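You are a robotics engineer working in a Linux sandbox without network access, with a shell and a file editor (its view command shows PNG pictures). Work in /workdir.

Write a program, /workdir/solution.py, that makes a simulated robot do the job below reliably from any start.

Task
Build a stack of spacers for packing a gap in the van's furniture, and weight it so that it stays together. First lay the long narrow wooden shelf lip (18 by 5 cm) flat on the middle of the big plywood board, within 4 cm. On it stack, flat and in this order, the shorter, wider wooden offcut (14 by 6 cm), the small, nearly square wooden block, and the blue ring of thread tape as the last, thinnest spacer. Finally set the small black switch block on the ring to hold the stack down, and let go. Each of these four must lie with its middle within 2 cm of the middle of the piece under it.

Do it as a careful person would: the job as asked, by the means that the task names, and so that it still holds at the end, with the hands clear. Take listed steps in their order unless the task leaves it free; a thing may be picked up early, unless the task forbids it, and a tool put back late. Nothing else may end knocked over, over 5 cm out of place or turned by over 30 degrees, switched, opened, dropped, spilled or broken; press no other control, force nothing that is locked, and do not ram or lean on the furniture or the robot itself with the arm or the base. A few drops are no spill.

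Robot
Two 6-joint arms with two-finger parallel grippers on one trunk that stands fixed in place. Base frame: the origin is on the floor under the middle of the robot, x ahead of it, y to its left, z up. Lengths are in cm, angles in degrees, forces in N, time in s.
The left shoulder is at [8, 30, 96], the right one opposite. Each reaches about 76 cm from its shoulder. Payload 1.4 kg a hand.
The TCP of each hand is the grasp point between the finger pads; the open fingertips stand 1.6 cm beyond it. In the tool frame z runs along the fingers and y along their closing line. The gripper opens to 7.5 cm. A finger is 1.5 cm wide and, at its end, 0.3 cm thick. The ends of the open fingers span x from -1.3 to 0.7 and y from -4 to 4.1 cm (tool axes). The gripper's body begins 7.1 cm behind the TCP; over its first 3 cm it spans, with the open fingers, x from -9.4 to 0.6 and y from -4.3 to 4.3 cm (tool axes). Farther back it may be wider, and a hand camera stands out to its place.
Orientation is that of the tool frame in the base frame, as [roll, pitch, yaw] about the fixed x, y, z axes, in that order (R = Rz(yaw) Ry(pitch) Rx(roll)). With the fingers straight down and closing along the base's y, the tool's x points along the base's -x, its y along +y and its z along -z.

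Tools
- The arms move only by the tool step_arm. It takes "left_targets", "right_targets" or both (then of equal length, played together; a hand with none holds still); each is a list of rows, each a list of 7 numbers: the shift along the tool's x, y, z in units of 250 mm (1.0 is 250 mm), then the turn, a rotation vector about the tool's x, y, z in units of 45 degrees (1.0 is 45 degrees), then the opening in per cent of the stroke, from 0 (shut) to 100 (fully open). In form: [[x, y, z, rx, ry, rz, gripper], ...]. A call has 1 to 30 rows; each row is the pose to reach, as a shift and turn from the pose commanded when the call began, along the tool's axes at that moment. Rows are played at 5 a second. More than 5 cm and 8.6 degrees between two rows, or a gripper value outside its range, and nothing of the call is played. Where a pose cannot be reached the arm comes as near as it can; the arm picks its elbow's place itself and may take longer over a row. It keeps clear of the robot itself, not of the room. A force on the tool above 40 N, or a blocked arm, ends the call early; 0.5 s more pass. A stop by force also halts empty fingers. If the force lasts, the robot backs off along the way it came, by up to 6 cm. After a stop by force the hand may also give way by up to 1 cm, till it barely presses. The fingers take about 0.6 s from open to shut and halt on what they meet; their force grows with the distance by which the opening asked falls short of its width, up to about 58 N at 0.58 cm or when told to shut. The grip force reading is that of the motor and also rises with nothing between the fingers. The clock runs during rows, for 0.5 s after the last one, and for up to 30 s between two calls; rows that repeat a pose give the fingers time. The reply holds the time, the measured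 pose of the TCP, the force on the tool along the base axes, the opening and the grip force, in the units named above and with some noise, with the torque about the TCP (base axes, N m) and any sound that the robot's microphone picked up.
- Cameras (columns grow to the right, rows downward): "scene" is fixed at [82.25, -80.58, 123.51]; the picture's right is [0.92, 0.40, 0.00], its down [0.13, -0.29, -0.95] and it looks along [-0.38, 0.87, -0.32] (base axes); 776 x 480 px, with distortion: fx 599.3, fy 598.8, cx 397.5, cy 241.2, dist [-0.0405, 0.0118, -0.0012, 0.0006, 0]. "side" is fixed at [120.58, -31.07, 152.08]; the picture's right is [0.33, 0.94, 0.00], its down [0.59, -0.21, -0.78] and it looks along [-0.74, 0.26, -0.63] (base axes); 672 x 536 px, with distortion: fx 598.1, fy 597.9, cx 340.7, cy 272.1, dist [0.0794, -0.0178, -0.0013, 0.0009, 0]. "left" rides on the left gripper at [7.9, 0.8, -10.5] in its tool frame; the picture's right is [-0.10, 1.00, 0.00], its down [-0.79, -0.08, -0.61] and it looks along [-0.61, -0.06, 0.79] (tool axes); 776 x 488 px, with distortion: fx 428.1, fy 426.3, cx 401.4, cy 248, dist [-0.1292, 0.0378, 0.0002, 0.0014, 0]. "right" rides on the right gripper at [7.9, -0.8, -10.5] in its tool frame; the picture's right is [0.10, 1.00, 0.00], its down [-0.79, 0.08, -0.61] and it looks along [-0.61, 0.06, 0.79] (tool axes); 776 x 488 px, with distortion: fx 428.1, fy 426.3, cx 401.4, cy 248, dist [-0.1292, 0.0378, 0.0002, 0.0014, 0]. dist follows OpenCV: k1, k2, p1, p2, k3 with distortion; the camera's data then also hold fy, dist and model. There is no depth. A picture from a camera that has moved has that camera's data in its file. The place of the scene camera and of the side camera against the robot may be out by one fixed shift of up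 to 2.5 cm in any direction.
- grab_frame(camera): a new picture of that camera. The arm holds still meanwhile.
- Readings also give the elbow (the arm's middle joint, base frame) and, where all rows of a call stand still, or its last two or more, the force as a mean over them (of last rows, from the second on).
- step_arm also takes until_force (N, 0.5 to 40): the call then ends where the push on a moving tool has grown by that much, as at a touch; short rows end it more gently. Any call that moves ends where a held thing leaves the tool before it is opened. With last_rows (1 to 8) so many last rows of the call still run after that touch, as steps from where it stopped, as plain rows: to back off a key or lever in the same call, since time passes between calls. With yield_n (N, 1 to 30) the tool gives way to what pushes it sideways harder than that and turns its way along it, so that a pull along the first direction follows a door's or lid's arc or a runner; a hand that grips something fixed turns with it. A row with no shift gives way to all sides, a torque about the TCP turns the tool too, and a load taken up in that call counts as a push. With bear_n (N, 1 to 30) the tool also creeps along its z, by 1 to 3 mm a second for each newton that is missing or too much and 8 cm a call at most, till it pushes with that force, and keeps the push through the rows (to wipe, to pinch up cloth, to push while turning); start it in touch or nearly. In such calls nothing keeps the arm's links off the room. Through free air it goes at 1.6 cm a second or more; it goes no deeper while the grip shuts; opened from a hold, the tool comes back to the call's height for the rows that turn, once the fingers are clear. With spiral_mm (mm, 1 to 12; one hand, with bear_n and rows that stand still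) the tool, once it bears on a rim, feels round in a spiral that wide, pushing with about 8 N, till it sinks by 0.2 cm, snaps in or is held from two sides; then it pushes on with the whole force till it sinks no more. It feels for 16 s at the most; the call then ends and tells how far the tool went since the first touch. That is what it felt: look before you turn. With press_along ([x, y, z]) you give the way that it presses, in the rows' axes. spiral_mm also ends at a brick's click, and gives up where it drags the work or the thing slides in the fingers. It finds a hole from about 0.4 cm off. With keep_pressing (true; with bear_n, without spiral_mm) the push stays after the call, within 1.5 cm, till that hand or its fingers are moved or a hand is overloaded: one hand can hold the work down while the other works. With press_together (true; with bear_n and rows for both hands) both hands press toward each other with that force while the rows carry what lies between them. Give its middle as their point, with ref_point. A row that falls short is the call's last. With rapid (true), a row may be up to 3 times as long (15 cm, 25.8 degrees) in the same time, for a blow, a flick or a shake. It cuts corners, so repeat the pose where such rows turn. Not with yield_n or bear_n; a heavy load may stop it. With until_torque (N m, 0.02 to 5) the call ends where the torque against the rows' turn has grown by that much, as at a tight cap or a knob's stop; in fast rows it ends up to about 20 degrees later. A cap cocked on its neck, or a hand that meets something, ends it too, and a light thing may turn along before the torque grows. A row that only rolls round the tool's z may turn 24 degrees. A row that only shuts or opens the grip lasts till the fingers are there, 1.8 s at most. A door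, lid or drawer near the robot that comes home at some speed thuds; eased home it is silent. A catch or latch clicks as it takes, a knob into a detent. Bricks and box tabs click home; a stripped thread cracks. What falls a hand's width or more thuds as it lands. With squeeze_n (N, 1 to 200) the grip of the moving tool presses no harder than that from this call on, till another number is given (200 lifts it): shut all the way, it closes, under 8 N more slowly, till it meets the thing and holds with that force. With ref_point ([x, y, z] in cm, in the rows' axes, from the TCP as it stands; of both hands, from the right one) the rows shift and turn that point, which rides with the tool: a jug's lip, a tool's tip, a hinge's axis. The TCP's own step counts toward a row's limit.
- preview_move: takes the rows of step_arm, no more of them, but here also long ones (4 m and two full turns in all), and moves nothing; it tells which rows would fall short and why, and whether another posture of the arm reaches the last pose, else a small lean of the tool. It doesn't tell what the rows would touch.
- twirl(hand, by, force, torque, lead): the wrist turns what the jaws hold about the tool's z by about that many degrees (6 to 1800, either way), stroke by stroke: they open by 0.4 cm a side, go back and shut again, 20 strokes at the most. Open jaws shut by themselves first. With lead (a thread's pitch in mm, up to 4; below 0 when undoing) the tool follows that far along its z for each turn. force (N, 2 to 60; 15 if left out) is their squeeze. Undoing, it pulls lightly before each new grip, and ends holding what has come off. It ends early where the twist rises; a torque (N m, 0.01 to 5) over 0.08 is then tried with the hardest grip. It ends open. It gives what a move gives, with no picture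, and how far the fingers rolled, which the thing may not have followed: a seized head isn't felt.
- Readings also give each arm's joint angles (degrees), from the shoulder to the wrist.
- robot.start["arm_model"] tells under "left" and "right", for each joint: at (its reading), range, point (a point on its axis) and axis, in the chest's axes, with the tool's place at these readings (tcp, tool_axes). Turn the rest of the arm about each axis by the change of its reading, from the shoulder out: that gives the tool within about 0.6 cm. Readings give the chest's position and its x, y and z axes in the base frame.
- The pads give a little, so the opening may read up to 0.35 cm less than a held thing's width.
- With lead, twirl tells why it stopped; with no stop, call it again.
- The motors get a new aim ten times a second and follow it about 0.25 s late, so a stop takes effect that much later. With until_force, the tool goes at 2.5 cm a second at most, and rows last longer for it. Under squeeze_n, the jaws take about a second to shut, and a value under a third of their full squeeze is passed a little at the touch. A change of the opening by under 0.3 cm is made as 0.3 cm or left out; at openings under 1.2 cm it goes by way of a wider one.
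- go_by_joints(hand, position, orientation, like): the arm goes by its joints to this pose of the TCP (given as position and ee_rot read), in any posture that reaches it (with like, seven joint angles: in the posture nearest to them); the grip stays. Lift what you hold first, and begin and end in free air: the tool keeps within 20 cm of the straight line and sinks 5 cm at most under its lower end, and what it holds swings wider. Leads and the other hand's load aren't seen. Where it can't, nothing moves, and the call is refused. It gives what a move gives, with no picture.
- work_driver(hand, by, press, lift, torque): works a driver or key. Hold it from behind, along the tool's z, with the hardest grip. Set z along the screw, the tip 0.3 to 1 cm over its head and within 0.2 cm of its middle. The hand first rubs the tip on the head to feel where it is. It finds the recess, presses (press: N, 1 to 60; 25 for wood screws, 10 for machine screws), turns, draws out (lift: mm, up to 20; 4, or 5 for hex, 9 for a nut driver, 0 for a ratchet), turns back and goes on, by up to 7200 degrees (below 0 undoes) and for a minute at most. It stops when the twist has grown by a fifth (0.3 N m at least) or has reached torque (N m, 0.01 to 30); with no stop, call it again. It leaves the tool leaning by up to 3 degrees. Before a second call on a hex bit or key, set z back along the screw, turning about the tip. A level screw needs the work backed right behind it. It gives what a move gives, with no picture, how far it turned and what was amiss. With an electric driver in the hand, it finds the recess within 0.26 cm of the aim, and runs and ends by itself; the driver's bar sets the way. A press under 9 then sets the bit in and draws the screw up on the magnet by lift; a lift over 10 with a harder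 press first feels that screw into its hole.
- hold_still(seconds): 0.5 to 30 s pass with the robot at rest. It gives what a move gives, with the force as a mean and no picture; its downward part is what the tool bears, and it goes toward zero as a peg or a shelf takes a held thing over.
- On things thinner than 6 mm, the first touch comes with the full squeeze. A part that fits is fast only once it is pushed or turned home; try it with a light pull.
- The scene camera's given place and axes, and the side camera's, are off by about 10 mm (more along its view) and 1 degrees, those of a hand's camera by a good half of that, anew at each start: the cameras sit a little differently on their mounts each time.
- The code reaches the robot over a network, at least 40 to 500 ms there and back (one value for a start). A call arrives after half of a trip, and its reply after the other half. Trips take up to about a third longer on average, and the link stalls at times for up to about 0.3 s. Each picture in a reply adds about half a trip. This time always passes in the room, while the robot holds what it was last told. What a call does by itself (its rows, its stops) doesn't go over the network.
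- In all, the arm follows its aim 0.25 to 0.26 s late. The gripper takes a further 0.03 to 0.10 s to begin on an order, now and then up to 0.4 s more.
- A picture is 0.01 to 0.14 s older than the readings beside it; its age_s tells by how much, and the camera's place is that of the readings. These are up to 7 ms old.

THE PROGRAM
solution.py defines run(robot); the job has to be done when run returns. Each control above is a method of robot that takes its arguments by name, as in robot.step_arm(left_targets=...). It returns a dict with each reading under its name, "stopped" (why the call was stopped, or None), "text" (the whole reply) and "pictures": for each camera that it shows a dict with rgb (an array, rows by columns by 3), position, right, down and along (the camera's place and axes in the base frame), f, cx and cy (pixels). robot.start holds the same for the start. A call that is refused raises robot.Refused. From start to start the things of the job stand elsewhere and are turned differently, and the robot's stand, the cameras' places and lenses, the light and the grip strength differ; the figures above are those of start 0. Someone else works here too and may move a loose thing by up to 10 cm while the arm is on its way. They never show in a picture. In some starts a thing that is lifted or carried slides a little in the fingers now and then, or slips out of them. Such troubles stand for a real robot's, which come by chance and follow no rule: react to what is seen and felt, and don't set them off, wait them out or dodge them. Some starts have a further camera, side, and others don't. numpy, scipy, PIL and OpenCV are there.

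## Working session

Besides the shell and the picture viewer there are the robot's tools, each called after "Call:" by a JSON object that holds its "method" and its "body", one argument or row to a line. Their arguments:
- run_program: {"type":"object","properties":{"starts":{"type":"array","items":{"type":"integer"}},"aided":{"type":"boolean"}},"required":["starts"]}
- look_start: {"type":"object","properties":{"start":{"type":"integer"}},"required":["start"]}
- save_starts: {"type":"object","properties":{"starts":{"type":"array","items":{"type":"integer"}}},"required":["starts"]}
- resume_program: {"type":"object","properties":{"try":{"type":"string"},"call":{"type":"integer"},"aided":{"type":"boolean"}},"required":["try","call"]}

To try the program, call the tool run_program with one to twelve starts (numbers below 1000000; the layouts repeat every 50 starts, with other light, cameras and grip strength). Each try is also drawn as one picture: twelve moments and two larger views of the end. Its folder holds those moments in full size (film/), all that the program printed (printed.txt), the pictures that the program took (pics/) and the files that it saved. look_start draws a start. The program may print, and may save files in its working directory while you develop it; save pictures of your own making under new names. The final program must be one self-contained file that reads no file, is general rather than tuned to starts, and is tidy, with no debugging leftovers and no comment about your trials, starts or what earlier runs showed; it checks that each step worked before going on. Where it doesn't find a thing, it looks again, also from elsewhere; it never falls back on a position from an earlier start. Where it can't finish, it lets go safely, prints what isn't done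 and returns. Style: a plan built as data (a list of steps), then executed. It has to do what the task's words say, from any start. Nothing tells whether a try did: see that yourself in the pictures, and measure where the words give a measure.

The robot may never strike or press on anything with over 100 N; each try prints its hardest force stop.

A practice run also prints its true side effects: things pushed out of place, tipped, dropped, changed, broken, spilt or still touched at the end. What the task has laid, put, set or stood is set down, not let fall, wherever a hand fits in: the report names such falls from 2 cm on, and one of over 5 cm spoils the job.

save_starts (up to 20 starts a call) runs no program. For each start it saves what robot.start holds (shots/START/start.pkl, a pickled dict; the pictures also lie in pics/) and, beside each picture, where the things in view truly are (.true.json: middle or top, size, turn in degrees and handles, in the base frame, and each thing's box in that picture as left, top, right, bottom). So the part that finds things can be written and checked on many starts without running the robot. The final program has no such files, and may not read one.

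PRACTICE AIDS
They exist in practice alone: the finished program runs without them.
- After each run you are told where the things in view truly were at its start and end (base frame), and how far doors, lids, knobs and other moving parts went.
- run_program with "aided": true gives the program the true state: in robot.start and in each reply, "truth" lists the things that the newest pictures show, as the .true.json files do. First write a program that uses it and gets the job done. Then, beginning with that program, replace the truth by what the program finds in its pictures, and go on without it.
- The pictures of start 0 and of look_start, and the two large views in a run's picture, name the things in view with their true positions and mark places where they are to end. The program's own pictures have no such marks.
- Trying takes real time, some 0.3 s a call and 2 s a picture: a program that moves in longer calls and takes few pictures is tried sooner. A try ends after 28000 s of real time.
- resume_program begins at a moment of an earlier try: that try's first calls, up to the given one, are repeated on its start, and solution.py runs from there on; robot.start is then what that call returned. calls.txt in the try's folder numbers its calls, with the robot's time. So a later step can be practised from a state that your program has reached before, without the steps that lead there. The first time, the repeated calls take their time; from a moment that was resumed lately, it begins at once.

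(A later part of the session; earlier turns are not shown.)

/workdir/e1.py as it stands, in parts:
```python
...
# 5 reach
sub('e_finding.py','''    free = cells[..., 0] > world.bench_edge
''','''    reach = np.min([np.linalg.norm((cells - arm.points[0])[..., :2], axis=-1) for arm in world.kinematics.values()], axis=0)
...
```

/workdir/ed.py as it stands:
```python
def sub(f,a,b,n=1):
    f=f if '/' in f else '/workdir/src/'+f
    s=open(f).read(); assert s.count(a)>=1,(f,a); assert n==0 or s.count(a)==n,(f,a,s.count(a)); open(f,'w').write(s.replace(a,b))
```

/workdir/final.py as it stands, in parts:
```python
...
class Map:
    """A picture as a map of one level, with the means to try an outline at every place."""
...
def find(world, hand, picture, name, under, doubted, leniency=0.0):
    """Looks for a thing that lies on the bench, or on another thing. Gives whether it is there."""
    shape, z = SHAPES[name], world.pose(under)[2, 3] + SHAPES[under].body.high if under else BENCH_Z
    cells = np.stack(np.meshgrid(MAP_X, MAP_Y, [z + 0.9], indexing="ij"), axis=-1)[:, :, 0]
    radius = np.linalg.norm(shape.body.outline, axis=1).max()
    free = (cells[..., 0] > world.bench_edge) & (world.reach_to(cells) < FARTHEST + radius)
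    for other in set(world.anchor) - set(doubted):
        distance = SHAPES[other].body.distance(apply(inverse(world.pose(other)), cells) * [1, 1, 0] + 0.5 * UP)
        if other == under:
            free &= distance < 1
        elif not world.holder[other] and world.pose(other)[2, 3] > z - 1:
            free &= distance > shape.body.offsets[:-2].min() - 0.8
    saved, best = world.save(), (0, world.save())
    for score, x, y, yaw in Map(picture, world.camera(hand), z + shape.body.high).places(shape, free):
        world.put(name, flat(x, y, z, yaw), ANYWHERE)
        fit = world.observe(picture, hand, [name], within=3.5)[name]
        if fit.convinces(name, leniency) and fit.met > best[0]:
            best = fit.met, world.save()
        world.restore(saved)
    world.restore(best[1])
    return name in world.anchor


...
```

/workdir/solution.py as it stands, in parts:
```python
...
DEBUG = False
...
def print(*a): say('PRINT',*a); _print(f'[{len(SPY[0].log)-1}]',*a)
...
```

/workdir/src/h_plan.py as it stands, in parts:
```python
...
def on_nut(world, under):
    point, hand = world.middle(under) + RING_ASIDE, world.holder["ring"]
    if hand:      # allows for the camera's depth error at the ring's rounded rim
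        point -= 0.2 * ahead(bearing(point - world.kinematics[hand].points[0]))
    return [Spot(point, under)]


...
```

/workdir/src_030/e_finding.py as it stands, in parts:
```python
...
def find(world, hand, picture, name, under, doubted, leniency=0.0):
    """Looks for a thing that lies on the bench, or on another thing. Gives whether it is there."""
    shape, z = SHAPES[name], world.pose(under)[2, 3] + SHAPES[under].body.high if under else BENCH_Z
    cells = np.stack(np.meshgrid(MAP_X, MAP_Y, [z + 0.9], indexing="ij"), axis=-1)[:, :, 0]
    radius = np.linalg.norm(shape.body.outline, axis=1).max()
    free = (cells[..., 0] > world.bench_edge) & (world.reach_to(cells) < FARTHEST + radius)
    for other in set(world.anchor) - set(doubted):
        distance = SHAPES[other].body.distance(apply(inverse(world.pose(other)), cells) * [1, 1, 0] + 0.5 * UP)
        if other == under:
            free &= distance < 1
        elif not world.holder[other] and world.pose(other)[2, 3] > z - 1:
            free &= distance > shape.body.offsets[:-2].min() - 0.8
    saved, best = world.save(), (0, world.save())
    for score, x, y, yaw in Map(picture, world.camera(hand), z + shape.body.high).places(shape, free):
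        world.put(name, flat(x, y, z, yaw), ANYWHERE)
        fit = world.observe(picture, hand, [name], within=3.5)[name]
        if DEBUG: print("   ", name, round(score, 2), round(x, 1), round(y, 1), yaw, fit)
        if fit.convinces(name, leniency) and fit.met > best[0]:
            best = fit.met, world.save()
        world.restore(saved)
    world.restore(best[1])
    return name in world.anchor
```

```bash
cd /workdir; python3 - <<'P'
from ed import sub
sub('e_finding.py','    for score, x, y, yaw in Map(','    for _, x, y, yaw in Map(')
sub('e_finding.py','        if DEBUG: print("   ", name, round(score, 2), round(x, 1), round(y, 1), yaw, fit)\n','')
sub('h_plan.py',"# allows for the camera's depth error at the ring's rounded rim","# allows for the bias in the fit of a held ring")
P
./final.sh; python3 unused.py; cp -r src src_031; cp final.py solution.py; awk 'length>120' solution.py | wc -l; grep -n "print(" solution.py; grep -c "" solution.py; grep -n -i "start [0-9]\|trial\|earlier" solution.py
```

```text
unused def run
undefined {'options'}
0
980:        print("Trouble:", trouble)
1835:            print("Trouble:", trouble)
1841:            print(f"Not done: the {SHAPES[step.piece].title} on the {SHAPES[step.under].title}")
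1841
```

Call:
{"method": "run_program", "body": {
  "starts": [83,85,87],
  "aided": false
}}

```text
start 83: the program ran to its end; ended at 285 s after 171 calls; force stops 0; side effects: none; picture: runs/031_start83/film.png
truly, at the start (base frame, cm): shelf lip middle [54.4, 31.2, 90.9], turned 39.0 degrees; plywood offcut middle [60.7, -6.8, 90.9], turned 42.0 degrees; bamboo offcut middle [55.3, -30.9, 90.9], turned 180.0 degrees; mounting block middle [48.0, -17.0, 90.9], turned 90.0 degrees; thread tape middle [48.0, -5.0, 90.8], turned 90.0 degrees; switch block middle [48.0, 7.0, 91.5], turned 90.0 degrees; first pronged nut middle [48.0, -17.0, 92.5], slid to 0.0 (shut 0.0, open 0.8); relays drawer middle [63.5, -14.3, 74.8], slid to 0.0 (shut 0.0, open 36.8); strip fuse middle [72.0, 32.0, 90.6], turned -93.0 degrees; main bench second door middle [46.9, 34.2, 48.4], turned to 0.0 degrees (shut 0.0, open 105.0); wire connector middle [72.0, -17.0, 90.8], turned -60.0 degrees
truly, at the end (base frame, cm): shelf lip middle [61.3, -6.5, 92.7], turned -33.0 degrees; plywood offcut middle [60.7, -6.8, 90.9], turned 42.0 degrees; bamboo offcut middle [61.4, -6.4, 94.6], turned -169.0 degrees; mounting block middle [61.7, -6.4, 96.5], turned 23.0 degrees; thread tape middle [62.0, -5.7, 99.2], turned 84.0 degrees; switch block middle [61.9, -7.0, 101.5], turned 112.0 degrees; strip fuse middle [72.0, 32.0, 90.6], turned -93.0 degrees; first pronged nut middle [61.7, -6.4, 98.1], slid to 0.0 (shut 0.0, open 0.8); strip fuse middle [76.0, 32.0, 90.6], turned -93.0 degrees; wire connector middle [72.0, -17.0, 90.8], turned -60.0 degrees; wire connector middle [75.0, -21.0, 90.8], turned -100.0 degrees; battery lead middle [71.5, 60.1, 90.9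], turned -90.0 degrees
truly, parts that move: first pronged nut slides from 0 (shut) to 8 (open) mm: 0 at the start, 0 to 0 on the way, 0 at the end; relays drawer slides from 0 (shut) to 368 (open) mm: 0 at the start, 0 to 0 on the way, 0 at the end; main bench second door turns from 0 (shut) to 105 (open) degrees: 0 at the start, 0 to 0 on the way, 0 at the end

start 85: the program ran to its end; ended at 422 s after 231 calls; force stops 0; side effects: none; picture: runs/031_start85/film.png
truly, at the start (base frame, cm): shelf lip middle [53.2, 24.3, 90.9], turned -35.0 degrees; plywood offcut middle [65.7, -6.8, 90.9], turned 42.0 degrees; bamboo offcut middle [59.1, -40.6, 90.9], turned 180.0 degrees; mounting block middle [53.0, -17.0, 90.9], turned 90.0 degrees; thread tape middle [53.0, -5.0, 90.8], turned 90.0 degrees; switch block middle [53.0, 7.0, 91.5], turned 90.0 degrees; first pronged nut middle [53.0, -17.0, 92.5], slid to 0.0 (shut 0.0, open 0.8); relays drawer middle [68.5, -14.3, 74.8], slid to 0.0 (shut 0.0, open 36.8); strip fuse middle [77.0, 32.0, 90.6], turned -93.0 degrees; wire connector middle [77.0, -17.0, 90.8], turned -60.0 degrees; strip fuse middle [81.0, 32.0, 90.6], turned -93.0 degrees; wire connector middle [80.0, -21.0, 90.8], turned -100.0 degrees; main bench second door middle [51.9, 34.2, 48.4], turned to 0.0 degrees (shut 0.0, open 105.0); test probe middle [81.5, 19.5, 90.5], turned 180.0 degrees
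truly, at the end (base frame, cm): shelf lip middle [64.5, -6.3, 92.7], turned -33.0 degrees; plywood offcut middle [66.0, -6.7, 90.9], turned 41.0 degrees; bamboo offcut middle [64.0, -6.2, 94.6], turned -146.0 degrees; mounting block middle [63.7, -6.1, 96.5], turned 112.0 degrees; thread tape middle [63.6, -5.5, 99.2], turned 83.0 degrees; switch block middle [64.2, -6.5, 101.5], turned 112.0 degrees; first pronged nut middle [63.7, -6.1, 98.1], slid to 0.0 (shut 0.0, open 0.8); strip fuse middle [77.0, 32.0, 90.6], turned -93.0 degrees
truly, parts that move: first pronged nut slides from 0 (shut) to 8 (open) mm: 0 at the start, 0 to 0 on the way, 0 at the end; relays drawer slides from 0 (shut) to 368 (open) mm: 0 at the start, 0 to 0 on the way, 0 at the end; main bench second door turns from 0 (shut) to 105 (open) degrees: 0 at the start, 0 to 0 on the way, 0 at the end; pliers drawer slides from 0 (shut) to 368 (open) mm: 0 at the start, 0 to 0 on the way, 0 at the end
Trouble: the offcut is no longer where it was
Trouble: the right arm was stopped: stopped in row 11 (right hand): the held thing left the tool; the commanded pose is now the measured one
Trouble: the offcut has slipped out of the fingers

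start 87: the program ran to its end; ended at 352 s after 182 calls; force stops 0; side effects: none; picture: runs/031_start87/film.png
truly, at the start (base frame, cm): shelf lip middle [59.1, 33.3, 90.9], turned -141.0 degrees; plywood offcut middle [60.7, 3.2, 90.9], turned 42.0 degrees; bamboo offcut middle [51.5, -26.1, 90.9], turned 180.0 degrees; mounting block middle [48.0, -7.0, 90.9], turned 90.0 degrees; thread tape middle [48.0, 5.0, 90.8], turned 90.0 degrees; switch block middle [48.0, 17.0, 91.5], turned 90.0 degrees; first pronged nut middle [48.0, -7.0, 92.5], slid to 0.0 (shut 0.0, open 0.8); pliers drawer middle [63.8, -52.8, 76.5], slid to 0.0 (shut 0.0, open 36.8); strip fuse middle [72.0, 42.0, 90.6], turned -93.0 degrees; relays drawer middle [63.5, -4.3, 74.8], slid to 0.0 (shut 0.0, open 36.8); insulating tape middle [72.0, 14.0, 90.9], turned -90.0 degrees
truly, at the end (base frame, cm): shelf lip middle [60.7, 3.4, 92.7], turned 131.0 degrees; plywood offcut middle [60.7, 3.2, 90.9], turned 42.0 degrees; bamboo offcut middle [60.5, 3.4, 94.6], turned -173.0 degrees; mounting block middle [60.6, 3.4, 96.5], turned 32.0 degrees; thread tape middle [60.6, 4.2, 99.2], turned 95.0 degrees; switch block middle [60.6, 3.0, 101.5], turned 63.0 degrees; strip fuse middle [72.0, 42.0, 90.6], turned -93.0 degrees; first pronged nut middle [60.6, 3.4, 98.1], slid to 0.0 (shut 0.0, open 0.8); strip fuse middle [76.0, 42.0, 90.6], turned -93.0 degrees; pliers drawer middle [63.8, -52.8, 76.5], slid to 0.0 (shut 0.0, open 36.8); puck light middle [73.0, -55.0, 90.8], turned -90.0 degrees; test probe middle [76.5, 29.5, 90.5], turned 180.0 degrees; insulating tape middle [72.0, 14.0, 90.9], turned -90.0 degrees
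truly, parts that move: first pronged nut slides from 0 (shut) to 8 (open) mm: 0 at the start, 0 to 0 on the way, 0 at the end; pliers drawer slides from 0 (shut) to 368 (open) mm: 0 at the start, 0 to 0 on the way, 0 at the end; relays drawer slides from 0 (shut) to 368 (open) mm: 0 at the start, 0 to 0 on the way, 0 at the end
Trouble: the shelf lip is no longer where it was
```

View /workdir/runs/031_start85/film.png

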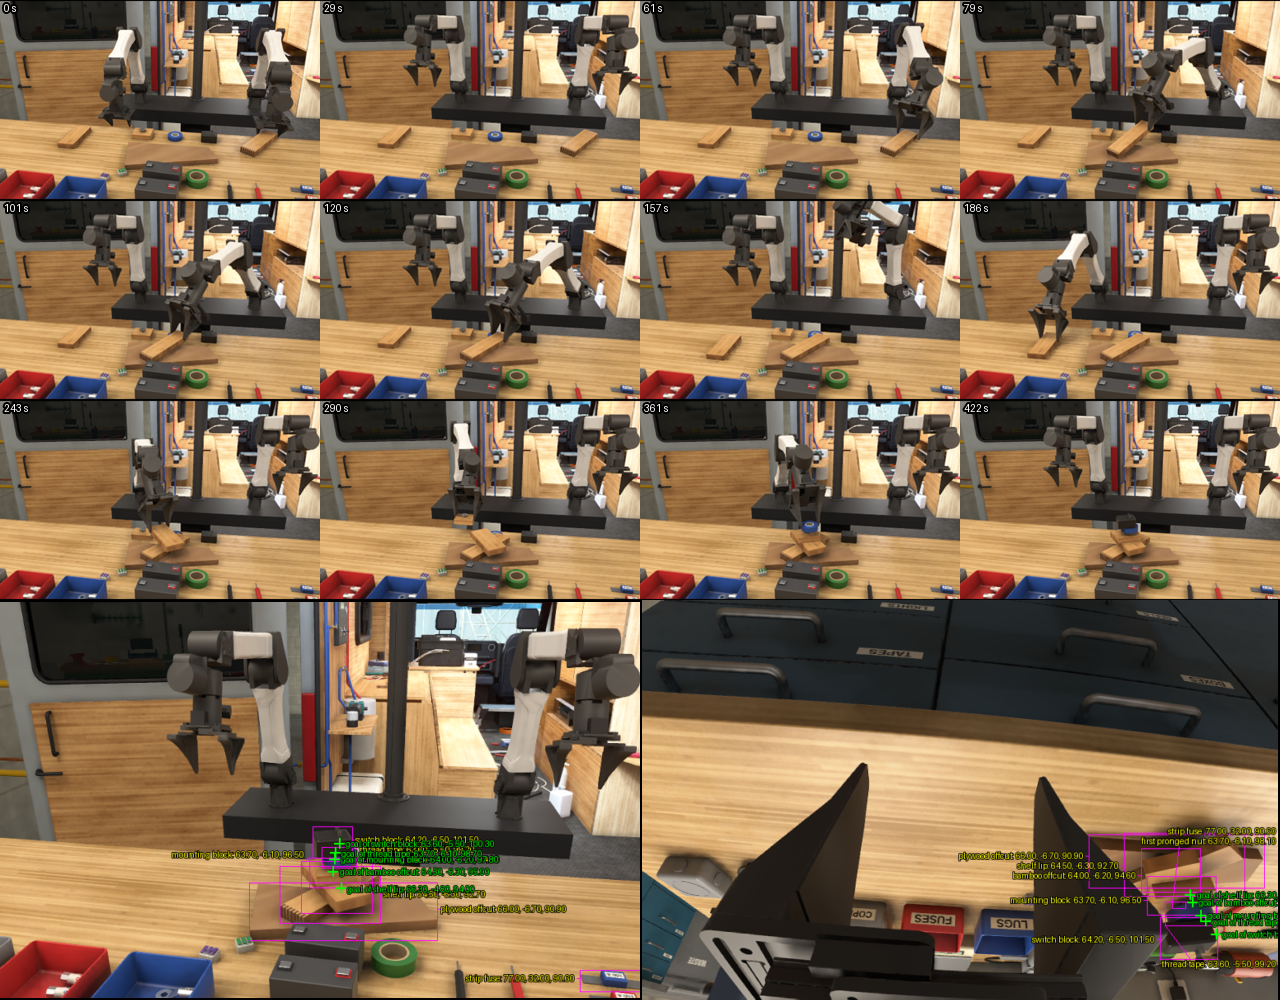

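```bash
cd /workdir; ls runs/031_start85 runs/031_start85/film; python3 - <<'P'
import cv2
im=cv2.imread('runs/031_start85/film.png'); print(im.shape)
c=im[810:950,160:640]
cv2.imwrite('v/goal85.png',cv2.resize(c,None,fx=3,fy=3,interpolation=cv2.INTER_CUBIC))
P
```

```text
runs/031_start85:
calls.txt
film
film.png
pics
printed.txt
solution.py

runs/031_start85/film:
00_0s.png
01_29s.png
02_61s.png
03_79s.png
04_101s.png
05_120s.png
06_157s.png
07_186s.png
08_243s.png
09_290s.png
10_361s.png
11_422s.png
(1000, 1280, 3)
```

Call:
{"method": "run_program", "body": {
  "starts": [40,41,42,43,44,45,46,47,48,49],
  "aided": false
}}

```text
start 40: the program ran to its end; ended at 287 s after 186 calls; force stops 0; side effects: none; picture: runs/032_start40/film.png
truly, at the start (base frame, cm): shelf lip middle [56.7, 28.9, 90.9], turned 7.0 degrees; plywood offcut middle [65.7, -6.8, 90.9], turned 42.0 degrees; bamboo offcut middle [63.9, -33.3, 90.9], turned 180.0 degrees; mounting block middle [53.0, -17.0, 90.9], turned 90.0 degrees; thread tape middle [53.0, -5.0, 90.8], turned 90.0 degrees; switch block middle [53.0, 7.0, 91.5], turned 90.0 degrees; first pronged nut middle [53.0, -17.0, 92.5], slid to 0.0 (shut 0.0, open 0.8); relays drawer middle [68.5, -14.3, 74.8], slid to 0.0 (shut 0.0, open 36.8); strip fuse middle [77.0, 32.0, 90.6], turned -93.0 degrees; wire connector middle [77.0, -17.0, 90.8], turned -60.0 degrees; wire connector middle [80.0, -21.0, 90.8], turned -100.0 degrees; strip fuse middle [81.0, 32.0, 90.6], turned -93.0 degrees; main bench second door middle [51.9, 34.2, 48.4], turned to 0.0 degrees (shut 0.0, open 105.0); test probe middle [81.5, 19.5, 90.5], turned 180.0 degrees
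truly, at the end (base frame, cm): shelf lip middle [63.9, -6.3, 92.7], turned -32.0 degrees; plywood offcut middle [65.7, -6.8, 90.9], turned 42.0 degrees; bamboo offcut middle [63.5, -6.1, 94.6], turned -133.0 degrees; mounting block middle [62.8, -6.0, 96.5], turned 113.0 degrees; thread tape middle [62.8, -5.3, 99.2], turned 89.0 degrees; switch block middle [63.2, -6.4, 101.5], turned 112.0 degrees; first pronged nut middle [62.8, -6.0, 98.1], slid to 0.0 (shut 0.0, open 0.8); strip fuse middle [77.0, 32.0, 90.6], turned -93.0 degrees
truly, parts that move: first pronged nut slides from 0 (shut) to 8 (open) mm: 0 at the start, 0 to 0 on the way, 0 at the end; relays drawer slides from 0 (shut) to 368 (open) mm: 0 at the start, 0 to 0 on the way, 0 at the end; main bench second door turns from 0 (shut) to 105 (open) degrees: 0 at the start, 0 to 0 on the way, 0 at the end; pliers drawer slides from 0 (shut) to 368 (open) mm: 0 at the start, 0 to 0 on the way, 0 at the end

start 41: the program ran to its end; ended at 364 s after 198 calls; force stops 0; side effects: none; picture: runs/032_start41/film.png
truly, at the start (base frame, cm): shelf lip middle [58.3, 22.3, 90.9], turned 104.0 degrees; plywood offcut middle [65.7, -6.8, 90.9], turned 42.0 degrees; bamboo offcut middle [61.3, -33.3, 90.9], turned 180.0 degrees; mounting block middle [53.0, -17.0, 90.9], turned 90.0 degrees; thread tape middle [53.0, -5.0, 90.8], turned 90.0 degrees; switch block middle [53.0, 7.0, 91.5], turned 90.0 degrees; first pronged nut middle [53.0, -17.0, 92.5], slid to 0.0 (shut 0.0, open 0.8); relays drawer middle [68.5, -14.3, 74.8], slid to 0.0 (shut 0.0, open 36.8); strip fuse middle [77.0, 32.0, 90.6], turned -93.0 degrees; wire connector middle [77.0, -17.0, 90.8],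 turned -60.0 degrees; wire connector middle [80.0, -21.0, 90.8], turned -100.0 degrees; strip fuse middle [81.0, 32.0, 90.6], turned -93.0 degrees; main bench second door middle [51.9, 34.2, 48.4], turned to 0.0 degrees (shut 0.0, open 105.0); test probe middle [81.5, 19.5, 90.5], turned 180.0 degrees
truly, at the end (base frame, cm): shelf lip middle [64.1, -6.3, 92.7], turned 161.0 degrees; plywood offcut middle [65.7, -6.8, 90.9], turned 42.0 degrees; bamboo offcut middle [63.4, -6.3, 94.6], turned -132.0 degrees; mounting block middle [62.8, -6.2, 96.5], turned 101.0 degrees; thread tape middle [62.9, -5.5, 99.2], turned 85.0 degrees; switch block middle [63.2, -6.6, 101.5], turned 112.0 degrees; first pronged nut middle [62.8, -6.2, 98.1], slid to 0.0 (shut 0.0, open 0.8); strip fuse middle [77.0, 32.0, 90.6], turned -93.0 degrees
truly, parts that move: first pronged nut slides from 0 (shut) to 8 (open) mm: 0 at the start, 0 to 0 on the way, 0 at the end; relays drawer slides from 0 (shut) to 368 (open) mm: 0 at the start, 0 to 0 on the way, 0 at the end; main bench second door turns from 0 (shut) to 105 (open) degrees: 0 at the start, 0 to 0 on the way, 0 at the end; pliers drawer slides from 0 (shut) to 368 (open) mm: 0 at the start, 0 to 0 on the way, 0 at the end

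start 42: the program ran to its end; ended at 489 s after 227 calls; force stops 0; side effects: none; picture: runs/032_start42/film.png
truly, at the start (base frame, cm): shelf lip middle [46.9, 22.7, 90.9], turned 34.0 degrees; plywood offcut middle [55.7, -6.8, 90.9], turned 42.0 degrees; bamboo offcut middle [50.9, -39.3, 90.9], turned 180.0 degrees; mounting block middle [43.0, -17.0, 90.9], turned 90.0 degrees; thread tape middle [43.0, -5.0, 90.8], turned 90.0 degrees; switch block middle [43.0, 7.0, 91.5], turned 90.0 degrees; first pronged nut middle [43.0, -17.0, 92.5], slid to 0.0 (shut 0.0, open 0.8); relays drawer middle [58.5, -14.3, 74.8], slid to 0.0 (shut 0.0, open 36.8); strip fuse middle [67.0, 32.0, 90.6], turned -93.0 degrees; wire connector middle [67.0, -17.0, 90.8], turned -60.0 degrees; wire connector middle [70.0, -21.0, 90.8], turned -100.0 degrees; strip fuse middle [71.0, 32.0, 90.6], turned -93.0 degrees; main bench second door middle [41.9, 34.2, 48.4], turned to 0.0 degrees (shut 0.0, open 105.0); test probe middle [71.5, 19.5, 90.5], turned 180.0 degrees; cable lug middle [75.0, 29.9, 90.7], turned -75.0 degrees; pliers drawer middle [58.8, -62.8, 76.5], slid to 0.0 (shut 0.0, open 36.8)
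truly, at the end (base frame, cm): shelf lip middle [56.6, -6.4, 92.7], turned 37.0 degrees; plywood offcut middle [55.7, -6.8, 90.9], turned 42.0 degrees; bamboo offcut middle [56.8, -6.4, 94.6], turned -143.0 degrees; mounting block middle [57.0, -6.3, 96.5], turned 37.0 degrees; thread tape middle [57.0, -5.4, 99.2], turned 83.0 degrees; switch block middle [57.4, -6.7, 101.5], turned 25.0 degrees; strip fuse middle [67.0, 32.0, 90.6], turned -93.0 degrees; first pronged nut middle [57.0, -6.3, 98.1], slid to 0.0 (shut 0.0, open 0.8); strip fuse middle [71.0, 32.0, 90.6], turned -93.0 degrees; wire connector middle [67.0, -17.0, 90.8], turned -60.0 degrees; wire connector middle [70.0, -21.0, 90.8], turned -100.0 degrees; battery lead middle [66.5, 60.1, 90.9], turned -90.0 degrees; cable lug middle [75.0, 29.9, 90.7], turned -75.0 degrees; test probe middle [71.5, 19.5, 90.5], turned 180.0 degrees; relays drawer middle [58.5, -14.3, 74.8], slid to 0.0 (shut 0.0, open 36.8); battery lead middle [70.5, 60.1, 90.9], turned -90.0 degrees
truly, parts that move: first pronged nut slides from 0 (shut) to 8 (open) mm: 0 at the start, 0 to 0 on the way, 0 at the end; relays drawer slides from 0 (shut) to 368 (open) mm: 0 at the start, 0 to 0 on the way, 0 at the end; main bench second door turns from 0 (shut) to 105 (open) degrees: 0 at the start, 0 to 0 on the way, 0 at the end; pliers drawer slides from 0 (shut) to 368 (open) mm: 0 at the start, 0 to 0 on the way, 0 at the end
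Trouble: the switch block is no longer where it was

start 43: the program ran to its end; ended at 376 s after 209 calls; force stops 0; side effects: none; picture: runs/032_start43/film.png
truly, at the start (base frame, cm): shelf lip middle [49.2, 36.5, 90.9], turned -13.0 degrees; plywood offcut middle [60.7, 3.2, 90.9], turned 42.0 degrees; bamboo offcut middle [58.8, -23.5, 90.9], turned 180.0 degrees; mounting block middle [48.0, -7.0, 90.9], turned 90.0 degrees; thread tape middle [48.0, 5.0, 90.8], turned 90.0 degrees; switch block middle [48.0, 17.0, 91.5], turned 90.0 degrees; first pronged nut middle [48.0, -7.0, 92.5], slid to 0.0 (shut 0.0, open 0.8); pliers drawer middle [63.8, -52.8, 76.5], slid to 0.0 (shut 0.0, open 36.8); strip fuse middle [72.0, 42.0, 90.6], turned -93.0 degrees; battery lead middle [71.5, 70.1, 90.9], turned -90.0 degrees; relays drawer middle [63.5, -4.3, 74.8], slid to 0.0 (shut 0.0, open 36.8); main bench second door middle [46.9, 44.2, 48.4], turned to 0.0 degrees (shut 0.0, open 105.0)
truly, at the end (base frame, cm): shelf lip middle [60.3, 3.3, 92.7], turned -62.0 degrees; plywood offcut middle [60.8, 3.2, 90.9], turned 42.0 degrees; bamboo offcut middle [60.5, 3.1, 94.6], turned -149.0 degrees; mounting block middle [60.5, 2.9, 96.5], turned 153.0 degrees; thread tape middle [60.7, 3.6, 99.2], turned 90.0 degrees; switch block middle [60.7, 2.1, 101.5], turned 63.0 degrees; strip fuse middle [72.0, 42.0, 90.6], turned -93.0 degrees; first pronged nut middle [60.5, 2.9, 98.1], slid to 0.0 (shut 0.0, open 0.8); strip fuse middle [76.0, 42.0, 90.6], turned -93.0 degrees; pliers drawer middle [63.8, -52.8, 76.5], slid to 0.0 (shut 0.0, open 36.8); puck light middle [73.0, -55.0, 90.8], turned -90.0 degrees; test probe middle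 [76.5, 29.5, 90.5], turned 180.0 degrees; insulating tape middle [72.0, 14.0, 90.9], turned -90.0 degrees
truly, parts that move: first pronged nut slides from 0 (shut) to 8 (open) mm: 0 at the start, 0 to 0 on the way, 0 at the end; pliers drawer slides from 0 (shut) to 368 (open) mm: 0 at the start, 0 to 0 on the way, 0 at the end; relays drawer slides from 0 (shut) to 368 (open) mm: 0 at the start, 0 to 0 on the way, 0 at the end; main bench second door turns from 0 (shut) to 105 (open) degrees: 0 at the start, 0 to 0 on the way, 0 at the end; boxes drawer slides from 0 (shut) to 368 (open) mm: 0 at the start, 0 to 0 on the way, 0 at the end
Trouble: the left arm was stopped: stopped in row 9 (left hand): the held thing left the tool; the commanded pose is now the measured one
Trouble: the small block has slipped out of the fingers
Trouble: the left arm was stopped: out of reach

start 44: the program ran to its end; ended at 363 s after 200 calls; force stops 0; side effects: none; picture: runs/032_start44/film.png
truly, at the start (base frame, cm): shelf lip middle [49.7, 27.9, 90.9], turned 78.0 degrees; plywood offcut middle [60.7, -6.8, 90.9], turned 42.0 degrees; bamboo offcut middle [55.6, -35.3, 90.9], turned 180.0 degrees; mounting block middle [48.0, -17.0, 90.9], turned 90.0 degrees; thread tape middle [48.0, -5.0, 90.8], turned 90.0 degrees; switch block middle [48.0, 7.0, 91.5], turned 90.0 degrees; first pronged nut middle [48.0, -17.0, 92.5], slid to 0.0 (shut 0.0, open 0.8); relays drawer middle [63.5, -14.3, 74.8], slid to 0.0 (shut 0.0, open 36.8); strip fuse middle [72.0, 32.0, 90.6], turned -93.0 degrees; wire connector middle [72.0, -17.0, 90.8], turned -60.0 degrees; main bench second door middle [46.9, 34.2, 48.4], turned to 0.0 degrees (shut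 0.0, open 105.0)
truly, at the end (base frame, cm): shelf lip middle [61.3, -6.5, 92.7], turned 60.0 degrees; plywood offcut middle [60.7, -6.8, 90.9], turned 42.0 degrees; bamboo offcut middle [61.6, -6.4, 94.6], turned -145.0 degrees; mounting block middle [61.7, -6.4, 96.5], turned 35.0 degrees; thread tape middle [61.8, -5.8, 99.2], turned 86.0 degrees; switch block middle [61.9, -6.8, 101.5], turned 113.0 degrees; strip fuse middle [72.0, 32.0, 90.6], turned -93.0 degrees; first pronged nut middle [61.7, -6.4, 98.1], slid to 0.0 (shut 0.0, open 0.8); strip fuse middle [76.0, 32.0, 90.6], turned -93.0 degrees; wire connector middle [72.0, -17.0, 90.8], turned -60.0 degrees; wire connector middle [75.0, -21.0, 90.8], turned -100.0 degrees; battery lead middle [71.5, 60.1, 90.9], turned -90.0 degrees
truly, parts that move: first pronged nut slides from 0 (shut) to 8 (open) mm: 0 at the start, 0 to 0 on the way, 0 at the end; relays drawer slides from 0 (shut) to 368 (open) mm: 0 at the start, 0 to 0 on the way, 0 at the end; main bench second door turns from 0 (shut) to 105 (open) degrees: 0 at the start, 0 to 0 on the way, 0 at the end; pliers drawer slides from 0 (shut) to 368 (open) mm: 0 at the start, 0 to 0 on the way, 0 at the end

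start 45: the program ran to its end; ended at 366 s after 194 calls; force stops 0; side effects: none; picture: runs/032_start45/film.png
truly, at the start (base frame, cm): shelf lip middle [55.1, 30.4, 90.9], turned 86.0 degrees; plywood offcut middle [60.7, -1.8, 90.9], turned 42.0 degrees; bamboo offcut middle [51.8, -32.3, 90.9], turned 180.0 degrees; mounting block middle [48.0, -12.0, 90.9], turned 90.0 degrees; thread tape middle [48.0, 0.0, 90.8], turned 90.0 degrees; switch block middle [48.0, 12.0, 91.5], turned 90.0 degrees; first pronged nut middle [48.0, -12.0, 92.5], slid to 0.0 (shut 0.0, open 0.8); relays drawer middle [63.5, -9.3, 74.8], slid to 0.0 (shut 0.0, open 36.8); strip fuse middle [72.0, 37.0, 90.6], turned -93.0 degrees; main bench second door middle [46.9, 39.2, 48.4], turned to 0.0 degrees (shut 0.0, open 105.0); pliers drawer middle [63.8, -57.8, 76.5], slid to 0.0 (shut 0.0, open 36.8)
truly, at the end (base frame, cm): shelf lip middle [59.8, -1.5, 92.7], turned -66.0 degrees; plywood offcut middle [60.7, -1.8, 90.9], turned 42.0 degrees; bamboo offcut middle [59.7, -1.4, 94.6], turned -140.0 degrees; mounting block middle [59.6, -1.3, 96.5], turned 118.0 degrees; thread tape middle [59.5, -0.5, 99.2], turned 94.0 degrees; switch block middle [59.9, -1.9, 101.5], turned 59.0 degrees; strip fuse middle [72.0, 37.0, 90.6], turned -93.0 degrees; first pronged nut middle [59.6, -1.3, 98.1], slid to 0.0 (shut 0.0, open 0.8); strip fuse middle [76.0, 37.0, 90.6], turned -93.0 degrees; wire connector middle [72.0, -12.0, 90.8], turned -60.0 degrees; pliers drawer middle [63.8, -57.8, 76.5], slid to 0.0 (shut 0.0, open 36.8)
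truly, parts that move: first pronged nut slides from 0 (shut) to 8 (open) mm: 0 at the start, 0 to 0 on the way, 0 at the end; relays drawer slides from 0 (shut) to 368 (open) mm: 0 at the start, 0 to 0 on the way, 0 at the end; main bench second door turns from 0 (shut) to 105 (open) degrees: 0 at the start, 0 to 0 on the way, 0 at the end; pliers drawer slides from 0 (shut) to 368 (open) mm: 0 at the start, 0 to 0 on the way, 0 at the end

start 46: the program ran to its end; ended at 534 s after 258 calls; force stops 0; side effects: none; picture: runs/032_start46/film.png
truly, at the start (base frame, cm): shelf lip middle [49.9, 32.6, 90.9], turned 84.0 degrees; plywood offcut middle [55.7, -1.8, 90.9], turned 42.0 degrees; bamboo offcut middle [52.0, -27.1, 90.9], turned 180.0 degrees; mounting block middle [43.0, -12.0, 90.9], turned 90.0 degrees; thread tape middle [43.0, 0.0, 90.8], turned 90.0 degrees; switch block middle [43.0, 12.0, 91.5], turned 90.0 degrees; first pronged nut middle [43.0, -12.0, 92.5], slid to 0.0 (shut 0.0, open 0.8); strip fuse middle [67.0, 37.0, 90.6], turned -93.0 degrees; relays drawer middle [58.5, -9.3, 74.8], slid to 0.0 (shut 0.0, open 36.8); wire connector middle [67.0, -12.0, 90.8], turned -60.0 degrees; strip fuse middle [71.0, 37.0, 90.6], turned -93.0 degrees; pliers drawer middle [58.8, -57.8, 76.5], slid to 0.0 (shut 0.0, open 36.8); wire connector middle [70.0, -16.0, 90.8], turned -100.0 degrees; insulating tape middle [67.0, 9.0, 90.9], turned -90.0 degrees; test probe middle [71.5, 24.5, 90.5], turned 180.0 degrees; main bench second door middle [41.9, 39.2, 48.4], turned to 0.0 degrees (shut 0.0, open 105.0)
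truly, at the end (base frame, cm): shelf lip middle [56.6, -1.6, 92.7], turned -45.0 degrees; plywood offcut middle [55.7, -1.8, 90.9], turned 42.0 degrees; bamboo offcut middle [56.5, -1.5, 94.6], turned -150.0 degrees; mounting block middle [56.6, -1.5, 96.5], turned 29.0 degrees; thread tape middle [56.7, -0.8, 99.2], turned 82.0 degrees; switch block middle [56.7, -2.0, 101.5], turned 57.0 degrees; strip fuse middle [67.0, 37.0, 90.6], turned -93.0 degrees; strip fuse middle [71.0, 37.0, 90.6], turned -93.0 degrees; test probe middle [71.5, 24.5, 90.5], turned 180.0 degrees; first pronged nut middle [56.6, -1.5, 98.1], slid to 0.0 (shut 0.0, open 0.8); cable lug middle [75.0, 34.9, 90.7], turned -75.0 degrees; wire connector middle [67.0, -12.0, 90.8], turned -60.0 degrees; wire connector middle [70.0, -16.0, 90.8], turned -100.0 degrees; puck light middle [68.0, -60.0, 90.8], turned -90.0 degrees; pliers drawer middle [58.8, -57.8, 76.5], slid to 0.0 (shut 0.0, open 36.8); test probe middle [71.5, 17.5, 90.5], turned -180.0 degrees
truly, parts that move: first pronged nut slides from 0 (shut) to 8 (open) mm: 0 at the start, 0 to 0 on the way, 0 at the end; relays drawer slides from 0 (shut) to 368 (open) mm: 0 at the start, 0 to 0 on the way, 0 at the end; pliers drawer slides from 0 (shut) to 368 (open) mm: 0 at the start, 0 to 0 on the way, 0 at the end; main bench second door turns from 0 (shut) to 105 (open) degrees: 0 at the start, 0 to 0 on the way, 0 at the end

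start 47: the program ran to its end; ended at 558 s after 246 calls; force stops 0; side effects: none; picture: runs/032_start47/film.png
truly, at the start (base frame, cm): shelf lip middle [49.4, 30.8, 90.9], turned 57.0 degrees; plywood offcut middle [55.7, -1.8, 90.9], turned 42.0 degrees; bamboo offcut middle [51.4, -30.9, 90.9], turned 180.0 degrees; mounting block middle [43.0, -12.0, 90.9], turned 90.0 degrees; thread tape middle [43.0, 0.0, 90.8], turned 90.0 degrees; switch block middle [43.0, 12.0, 91.5], turned 90.0 degrees; first pronged nut middle [43.0, -12.0, 92.5], slid to 0.0 (shut 0.0, open 0.8); strip fuse middle [67.0, 37.0, 90.6], turned -93.0 degrees; relays drawer middle [58.5, -9.3, 74.8], slid to 0.0 (shut 0.0, open 36.8); strip fuse middle [71.0, 37.0, 90.6], turned -93.0 degrees; wire connector middle [67.0, -12.0, 90.8], turned -60.0 degrees; pliers drawer middle [58.8, -57.8, 76.5], slid to 0.0 (shut 0.0, open 36.8); insulating tape middle [67.0, 9.0, 90.9], turned -90.0 degrees; wire connector middle [70.0, -16.0, 90.8], turned -100.0 degrees; test probe middle [71.5, 24.5, 90.5], turned 180.0 degrees; main bench second door middle [41.9, 39.2, 48.4], turned to 0.0 degrees (shut 0.0, open 105.0)
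truly, at the end (base frame, cm): shelf lip middle [56.4, -1.6, 92.7], turned -56.0 degrees; plywood offcut middle [55.7, -1.8, 90.9], turned 42.0 degrees; bamboo offcut middle [56.3, -1.5, 94.6], turned -150.0 degrees; mounting block middle [56.2, -1.3, 96.5], turned 30.0 degrees; thread tape middle [56.3, -0.6, 99.2], turned 82.0 degrees; switch block middle [56.3, -2.1, 101.5], turned 57.0 degrees; strip fuse middle [67.0, 37.0, 90.6], turned -93.0 degrees; strip fuse middle [71.0, 37.0, 90.6], turned -93.0 degrees; first pronged nut middle [56.2, -1.3, 98.1], slid to 0.0 (shut 0.0, open 0.8); test probe middle [71.5, 24.5, 90.5], turned 180.0 degrees; wire connector middle [67.0, -12.0, 90.8], turned -60.0 degrees; cable lug middle [75.0, 34.9, 90.7], turned -75.0 degrees; wire connector middle [70.0, -16.0, 90.8], turned -100.0 degrees; puck light middle [68.0, -60.0, 90.8], turned -90.0 degrees; pliers drawer middle [58.8, -57.8, 76.5], slid to 0.0 (shut 0.0, open 36.8); insulating tape middle [67.0, 9.0, 90.9], turned -90.0 degrees
truly, parts that move: first pronged nut slides from 0 (shut) to 8 (open) mm: 0 at the start, 0 to 0 on the way, 0 at the end; relays drawer slides from 0 (shut) to 368 (open) mm: 0 at the start, 0 to 0 on the way, 0 at the end; pliers drawer slides from 0 (shut) to 368 (open) mm: 0 at the start, 0 to 0 on the way, 0 at the end; main bench second door turns from 0 (shut) to 105 (open) degrees: 0 at the start, 0 to 0 on the way, 0 at the end
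Trouble: the offcut is no longer where it was

start 48: the program ran to its end; ended at 332 s after 187 calls; force stops 0; side effects: none; picture: runs/032_start48/film.png
truly, at the start (base frame, cm): shelf lip middle [50.0, 29.4, 90.9], turned -173.0 degrees; plywood offcut middle [60.7, -1.8, 90.9], turned 42.0 degrees; bamboo offcut middle [59.7, -26.4, 90.9], turned 180.0 degrees; mounting block middle [48.0, -12.0, 90.9], turned 90.0 degrees; thread tape middle [48.0, 0.0, 90.8], turned 90.0 degrees; switch block middle [48.0, 12.0, 91.5], turned 90.0 degrees; first pronged nut middle [48.0, -12.0, 92.5], slid to 0.0 (shut 0.0, open 0.8); relays drawer middle [63.5, -9.3, 74.8], slid to 0.0 (shut 0.0, open 36.8); strip fuse middle [72.0, 37.0, 90.6], turned -93.0 degrees; pliers drawer middle [63.8, -57.8, 76.5], slid to 0.0 (shut 0.0, open 36.8); main bench second door middle [46.9, 39.2, 48.4], turned to 0.0 degrees (shut 0.0, open 105.0)
truly, at the end (base frame, cm): shelf lip middle [59.4, -1.7, 92.7], turned 111.0 degrees; plywood offcut middle [60.7, -1.8, 90.9], turned 42.0 degrees; bamboo offcut middle [59.1, -1.7, 94.6], turned -140.0 degrees; mounting block middle [59.3, -1.4, 96.5], turned 29.0 degrees; thread tape middle [59.4, -0.5, 99.2], turned 84.0 degrees; switch block middle [59.2, -2.1, 101.5], turned 118.0 degrees; strip fuse middle [72.0, 37.0, 90.6], turned -93.0 degrees; strip fuse middle [76.0, 37.0, 90.6], turned -93.0 degrees; first pronged nut middle [59.3, -1.4, 98.1], slid to 0.0 (shut 0.0, open 0.8); pliers drawer middle [63.8, -57.8, 76.5], slid to 0.0 (shut 0.0, open 36.8); test probe middle [76.5, 24.5, 90.5], turned 180.0 degrees; wire connector middle [72.0, -12.0, 90.8], turned -60.0 degrees
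truly, parts that move: first pronged nut slides from 0 (shut) to 8 (open) mm: 0 at the start, 0 to 0 on the way, 0 at the end; relays drawer slides from 0 (shut) to 368 (open) mm: 0 at the start, 0 to 0 on the way, 0 at the end; pliers drawer slides from 0 (shut) to 368 (open) mm: 0 at the start, 0 to 0 on the way, 0 at the end; main bench second door turns from 0 (shut) to 105 (open) degrees: 0 at the start, 0 to 0 on the way, 0 at the end

start 49: the program ran to its end; ended at 297 s after 178 calls; force stops 0; side effects: none; picture: runs/032_start49/film.png
truly, at the start (base frame, cm): shelf lip middle [54.4, 27.3, 90.9], turned 1.0 degrees; plywood offcut middle [65.7, -1.8, 90.9], turned 42.0 degrees; bamboo offcut middle [57.2, -30.4, 90.9], turned 180.0 degrees; mounting block middle [53.0, -12.0, 90.9], turned 90.0 degrees; thread tape middle [53.0, 0.0, 90.8], turned 90.0 degrees; switch block middle [53.0, 12.0, 91.5], turned 90.0 degrees; first pronged nut middle [53.0, -12.0, 92.5], slid to 0.0 (shut 0.0, open 0.8); relays drawer middle [68.5, -9.3, 74.8], slid to 0.0 (shut 0.0, open 36.8); wire connector middle [77.0, -12.0, 90.8], turned -60.0 degrees; pliers drawer middle [68.8, -57.8, 76.5], slid to 0.0 (shut 0.0, open 36.8); wire connector middle [80.0, -16.0, 90.8], turned -100.0 degrees
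truly, at the end (base frame, cm): shelf lip middle [64.1, -1.7, 92.7], turned -40.0 degrees; plywood offcut middle [65.7, -1.8, 90.9], turned 42.0 degrees; bamboo offcut middle [63.6, -1.6, 94.6], turned -142.0 degrees; mounting block middle [63.1, -1.6, 96.5], turned 116.0 degrees; thread tape middle [63.4, -1.0, 99.2], turned 82.0 degrees; switch block middle [63.2, -2.1, 101.5], turned 117.0 degrees; strip fuse middle [77.0, 37.0, 90.6], turned -93.0 degrees; first pronged nut middle [63.1, -1.6, 98.1], slid to 0.0 (shut 0.0, open 0.8)
truly, parts that move: first pronged nut slides from 0 (shut) to 8 (open) mm: 0 at the start, 0 to 0 on the way, 0 at the end; relays drawer slides from 0 (shut) to 368 (open) mm: 0 at the start, 0 to 0 on the way, 0 at the end; pliers drawer slides from 0 (shut) to 368 (open) mm: 0 at the start, 0 to 0 on the way, 0 at the end; boxes drawer slides from 0 (shut) to 368 (open) mm: 0 at the start, 0 to 0 on the way, 0 at the end
```

```bash
cd /workdir; python3 - <<'P'
import numpy as np, cv2, glob
E={40:[(65.7,-6.8),(63.9,-6.3),(63.5,-6.1),(62.8,-6.0),(62.8,-5.3),(63.2,-6.4)],
41:[(65.7,-6.8),(64.1,-6.3),(63.4,-6.3),(62.8,-6.2),(62.9,-5.5),(63.2,-6.6)],
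42:[(55.7,-6.8),(56.6,-6.4),(56.8,-6.4),(57.0,-6.3),(57.0,-5.4),(57.4,-6.7)],
43:[(60.8,3.2),(60.3,3.3),(60.5,3.1),(60.5,2.9),(60.7,3.6),(60.7,2.1)],
44:[(60.7,-6.8),(61.3,-6.5),(61.6,-6.4),(61.7,-6.4),(61.8,-5.8),(61.9,-6.8)],
45:[(60.7,-1.8),(59.8,-1.5),(59.7,-1.4),(59.6,-1.3),(59.5,-0.5),(59.9,-1.9)],
46:[(55.7,-1.8),(56.6,-1.6),(56.5,-1.5),(56.6,-1.5),(56.7,-0.8),(56.7,-2.0)],
47:[(55.7,-1.8),(56.4,-1.6),(56.3,-1.5),(56.2,-1.3),(56.3,-0.6),(56.3,-2.1)],
48:[(60.7,-1.8),(59.4,-1.7),(59.1,-1.7),(59.3,-1.4),(59.4,-0.5),(59.2,-2.1)],
49:[(65.7,-1.8),(64.1,-1.7),(63.6,-1.6),(63.1,-1.6),(63.4,-1.0),(63.2,-2.1)],
83:[(60.7,-6.8),(61.3,-6.5),(61.4,-6.4),(61.7,-6.4),(62.0,-5.7),(61.9,-7.0)],
85:[(66.0,-6.7),(64.5,-6.3),(64.0,-6.2),(63.7,-6.1),(63.6,-5.5),(64.2,-6.5)],
87:[(60.7,3.2),(60.7,3.4),(60.5,3.4),(60.6,3.4),(60.6,4.2),(60.6,3.0)]}
print('start lip offcut block ring switch')
for s,p in E.items(): print(s,np.linalg.norm(np.diff(p,axis=0),axis=1).round(2))
ims=[]
for s in E:
    d=glob.glob(f'runs/03[12]_start{s}')[0]
    im=cv2.imread(sorted(glob.glob(d+'/film/*.png'))[-1])
    if s==40: print(im.shape)
    h,w=im.shape[:2]
    c=im[int(h*.42):int(h*.95),int(w*.28):int(w*.78)]
    c=cv2.resize(c,(400,int(400*c.shape[0]/c.shape[1])),interpolation=cv2.INTER_CUBIC); cv2.putText(c,str(s),(4,20),0,.7,(0,255,255),2); ims.append(c)
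ims=[cv2.resize(i,ims[0].shape[1::-1]) for i in ims]
while len(ims)%4: ims.append(np.zeros_like(ims[0]))
cv2.imwrite('v/ends.png',np.vstack([np.hstack(ims[i:i+4]) for i in range(0,len(ims),4)]))
P
cmp solution.py runs/032_start49/solution.py && echo same; grep -n -i "reach\|left the tool\|thud" runs/032_start43/calls.txt | cut -c1-220 | head
```

```text
start lip offcut block ring switch
40 [1.87 0.45 0.71 0.7  1.17]
41 [1.68 0.7  0.61 0.71 1.14]
42 [0.98 0.2  0.22 0.9  1.36]
43 [0.51 0.28 0.2  0.73 1.5 ]
44 [0.67 0.32 0.1  0.61 1.  ]
45 [0.95 0.14 0.14 0.81 1.46]
46 [0.92 0.14 0.1  0.71 1.2 ]
47 [0.73 0.14 0.22 0.71 1.5 ]
48 [1.3  0.3  0.36 0.91 1.61]
49 [1.6  0.51 0.5  0.67 1.12]
83 [0.67 0.14 0.3  0.76 1.3 ]
85 [1.55 0.51 0.32 0.61 1.17]
87 [0.2 0.2 0.1 0.8 1.2]
(400, 640, 3)
same
```

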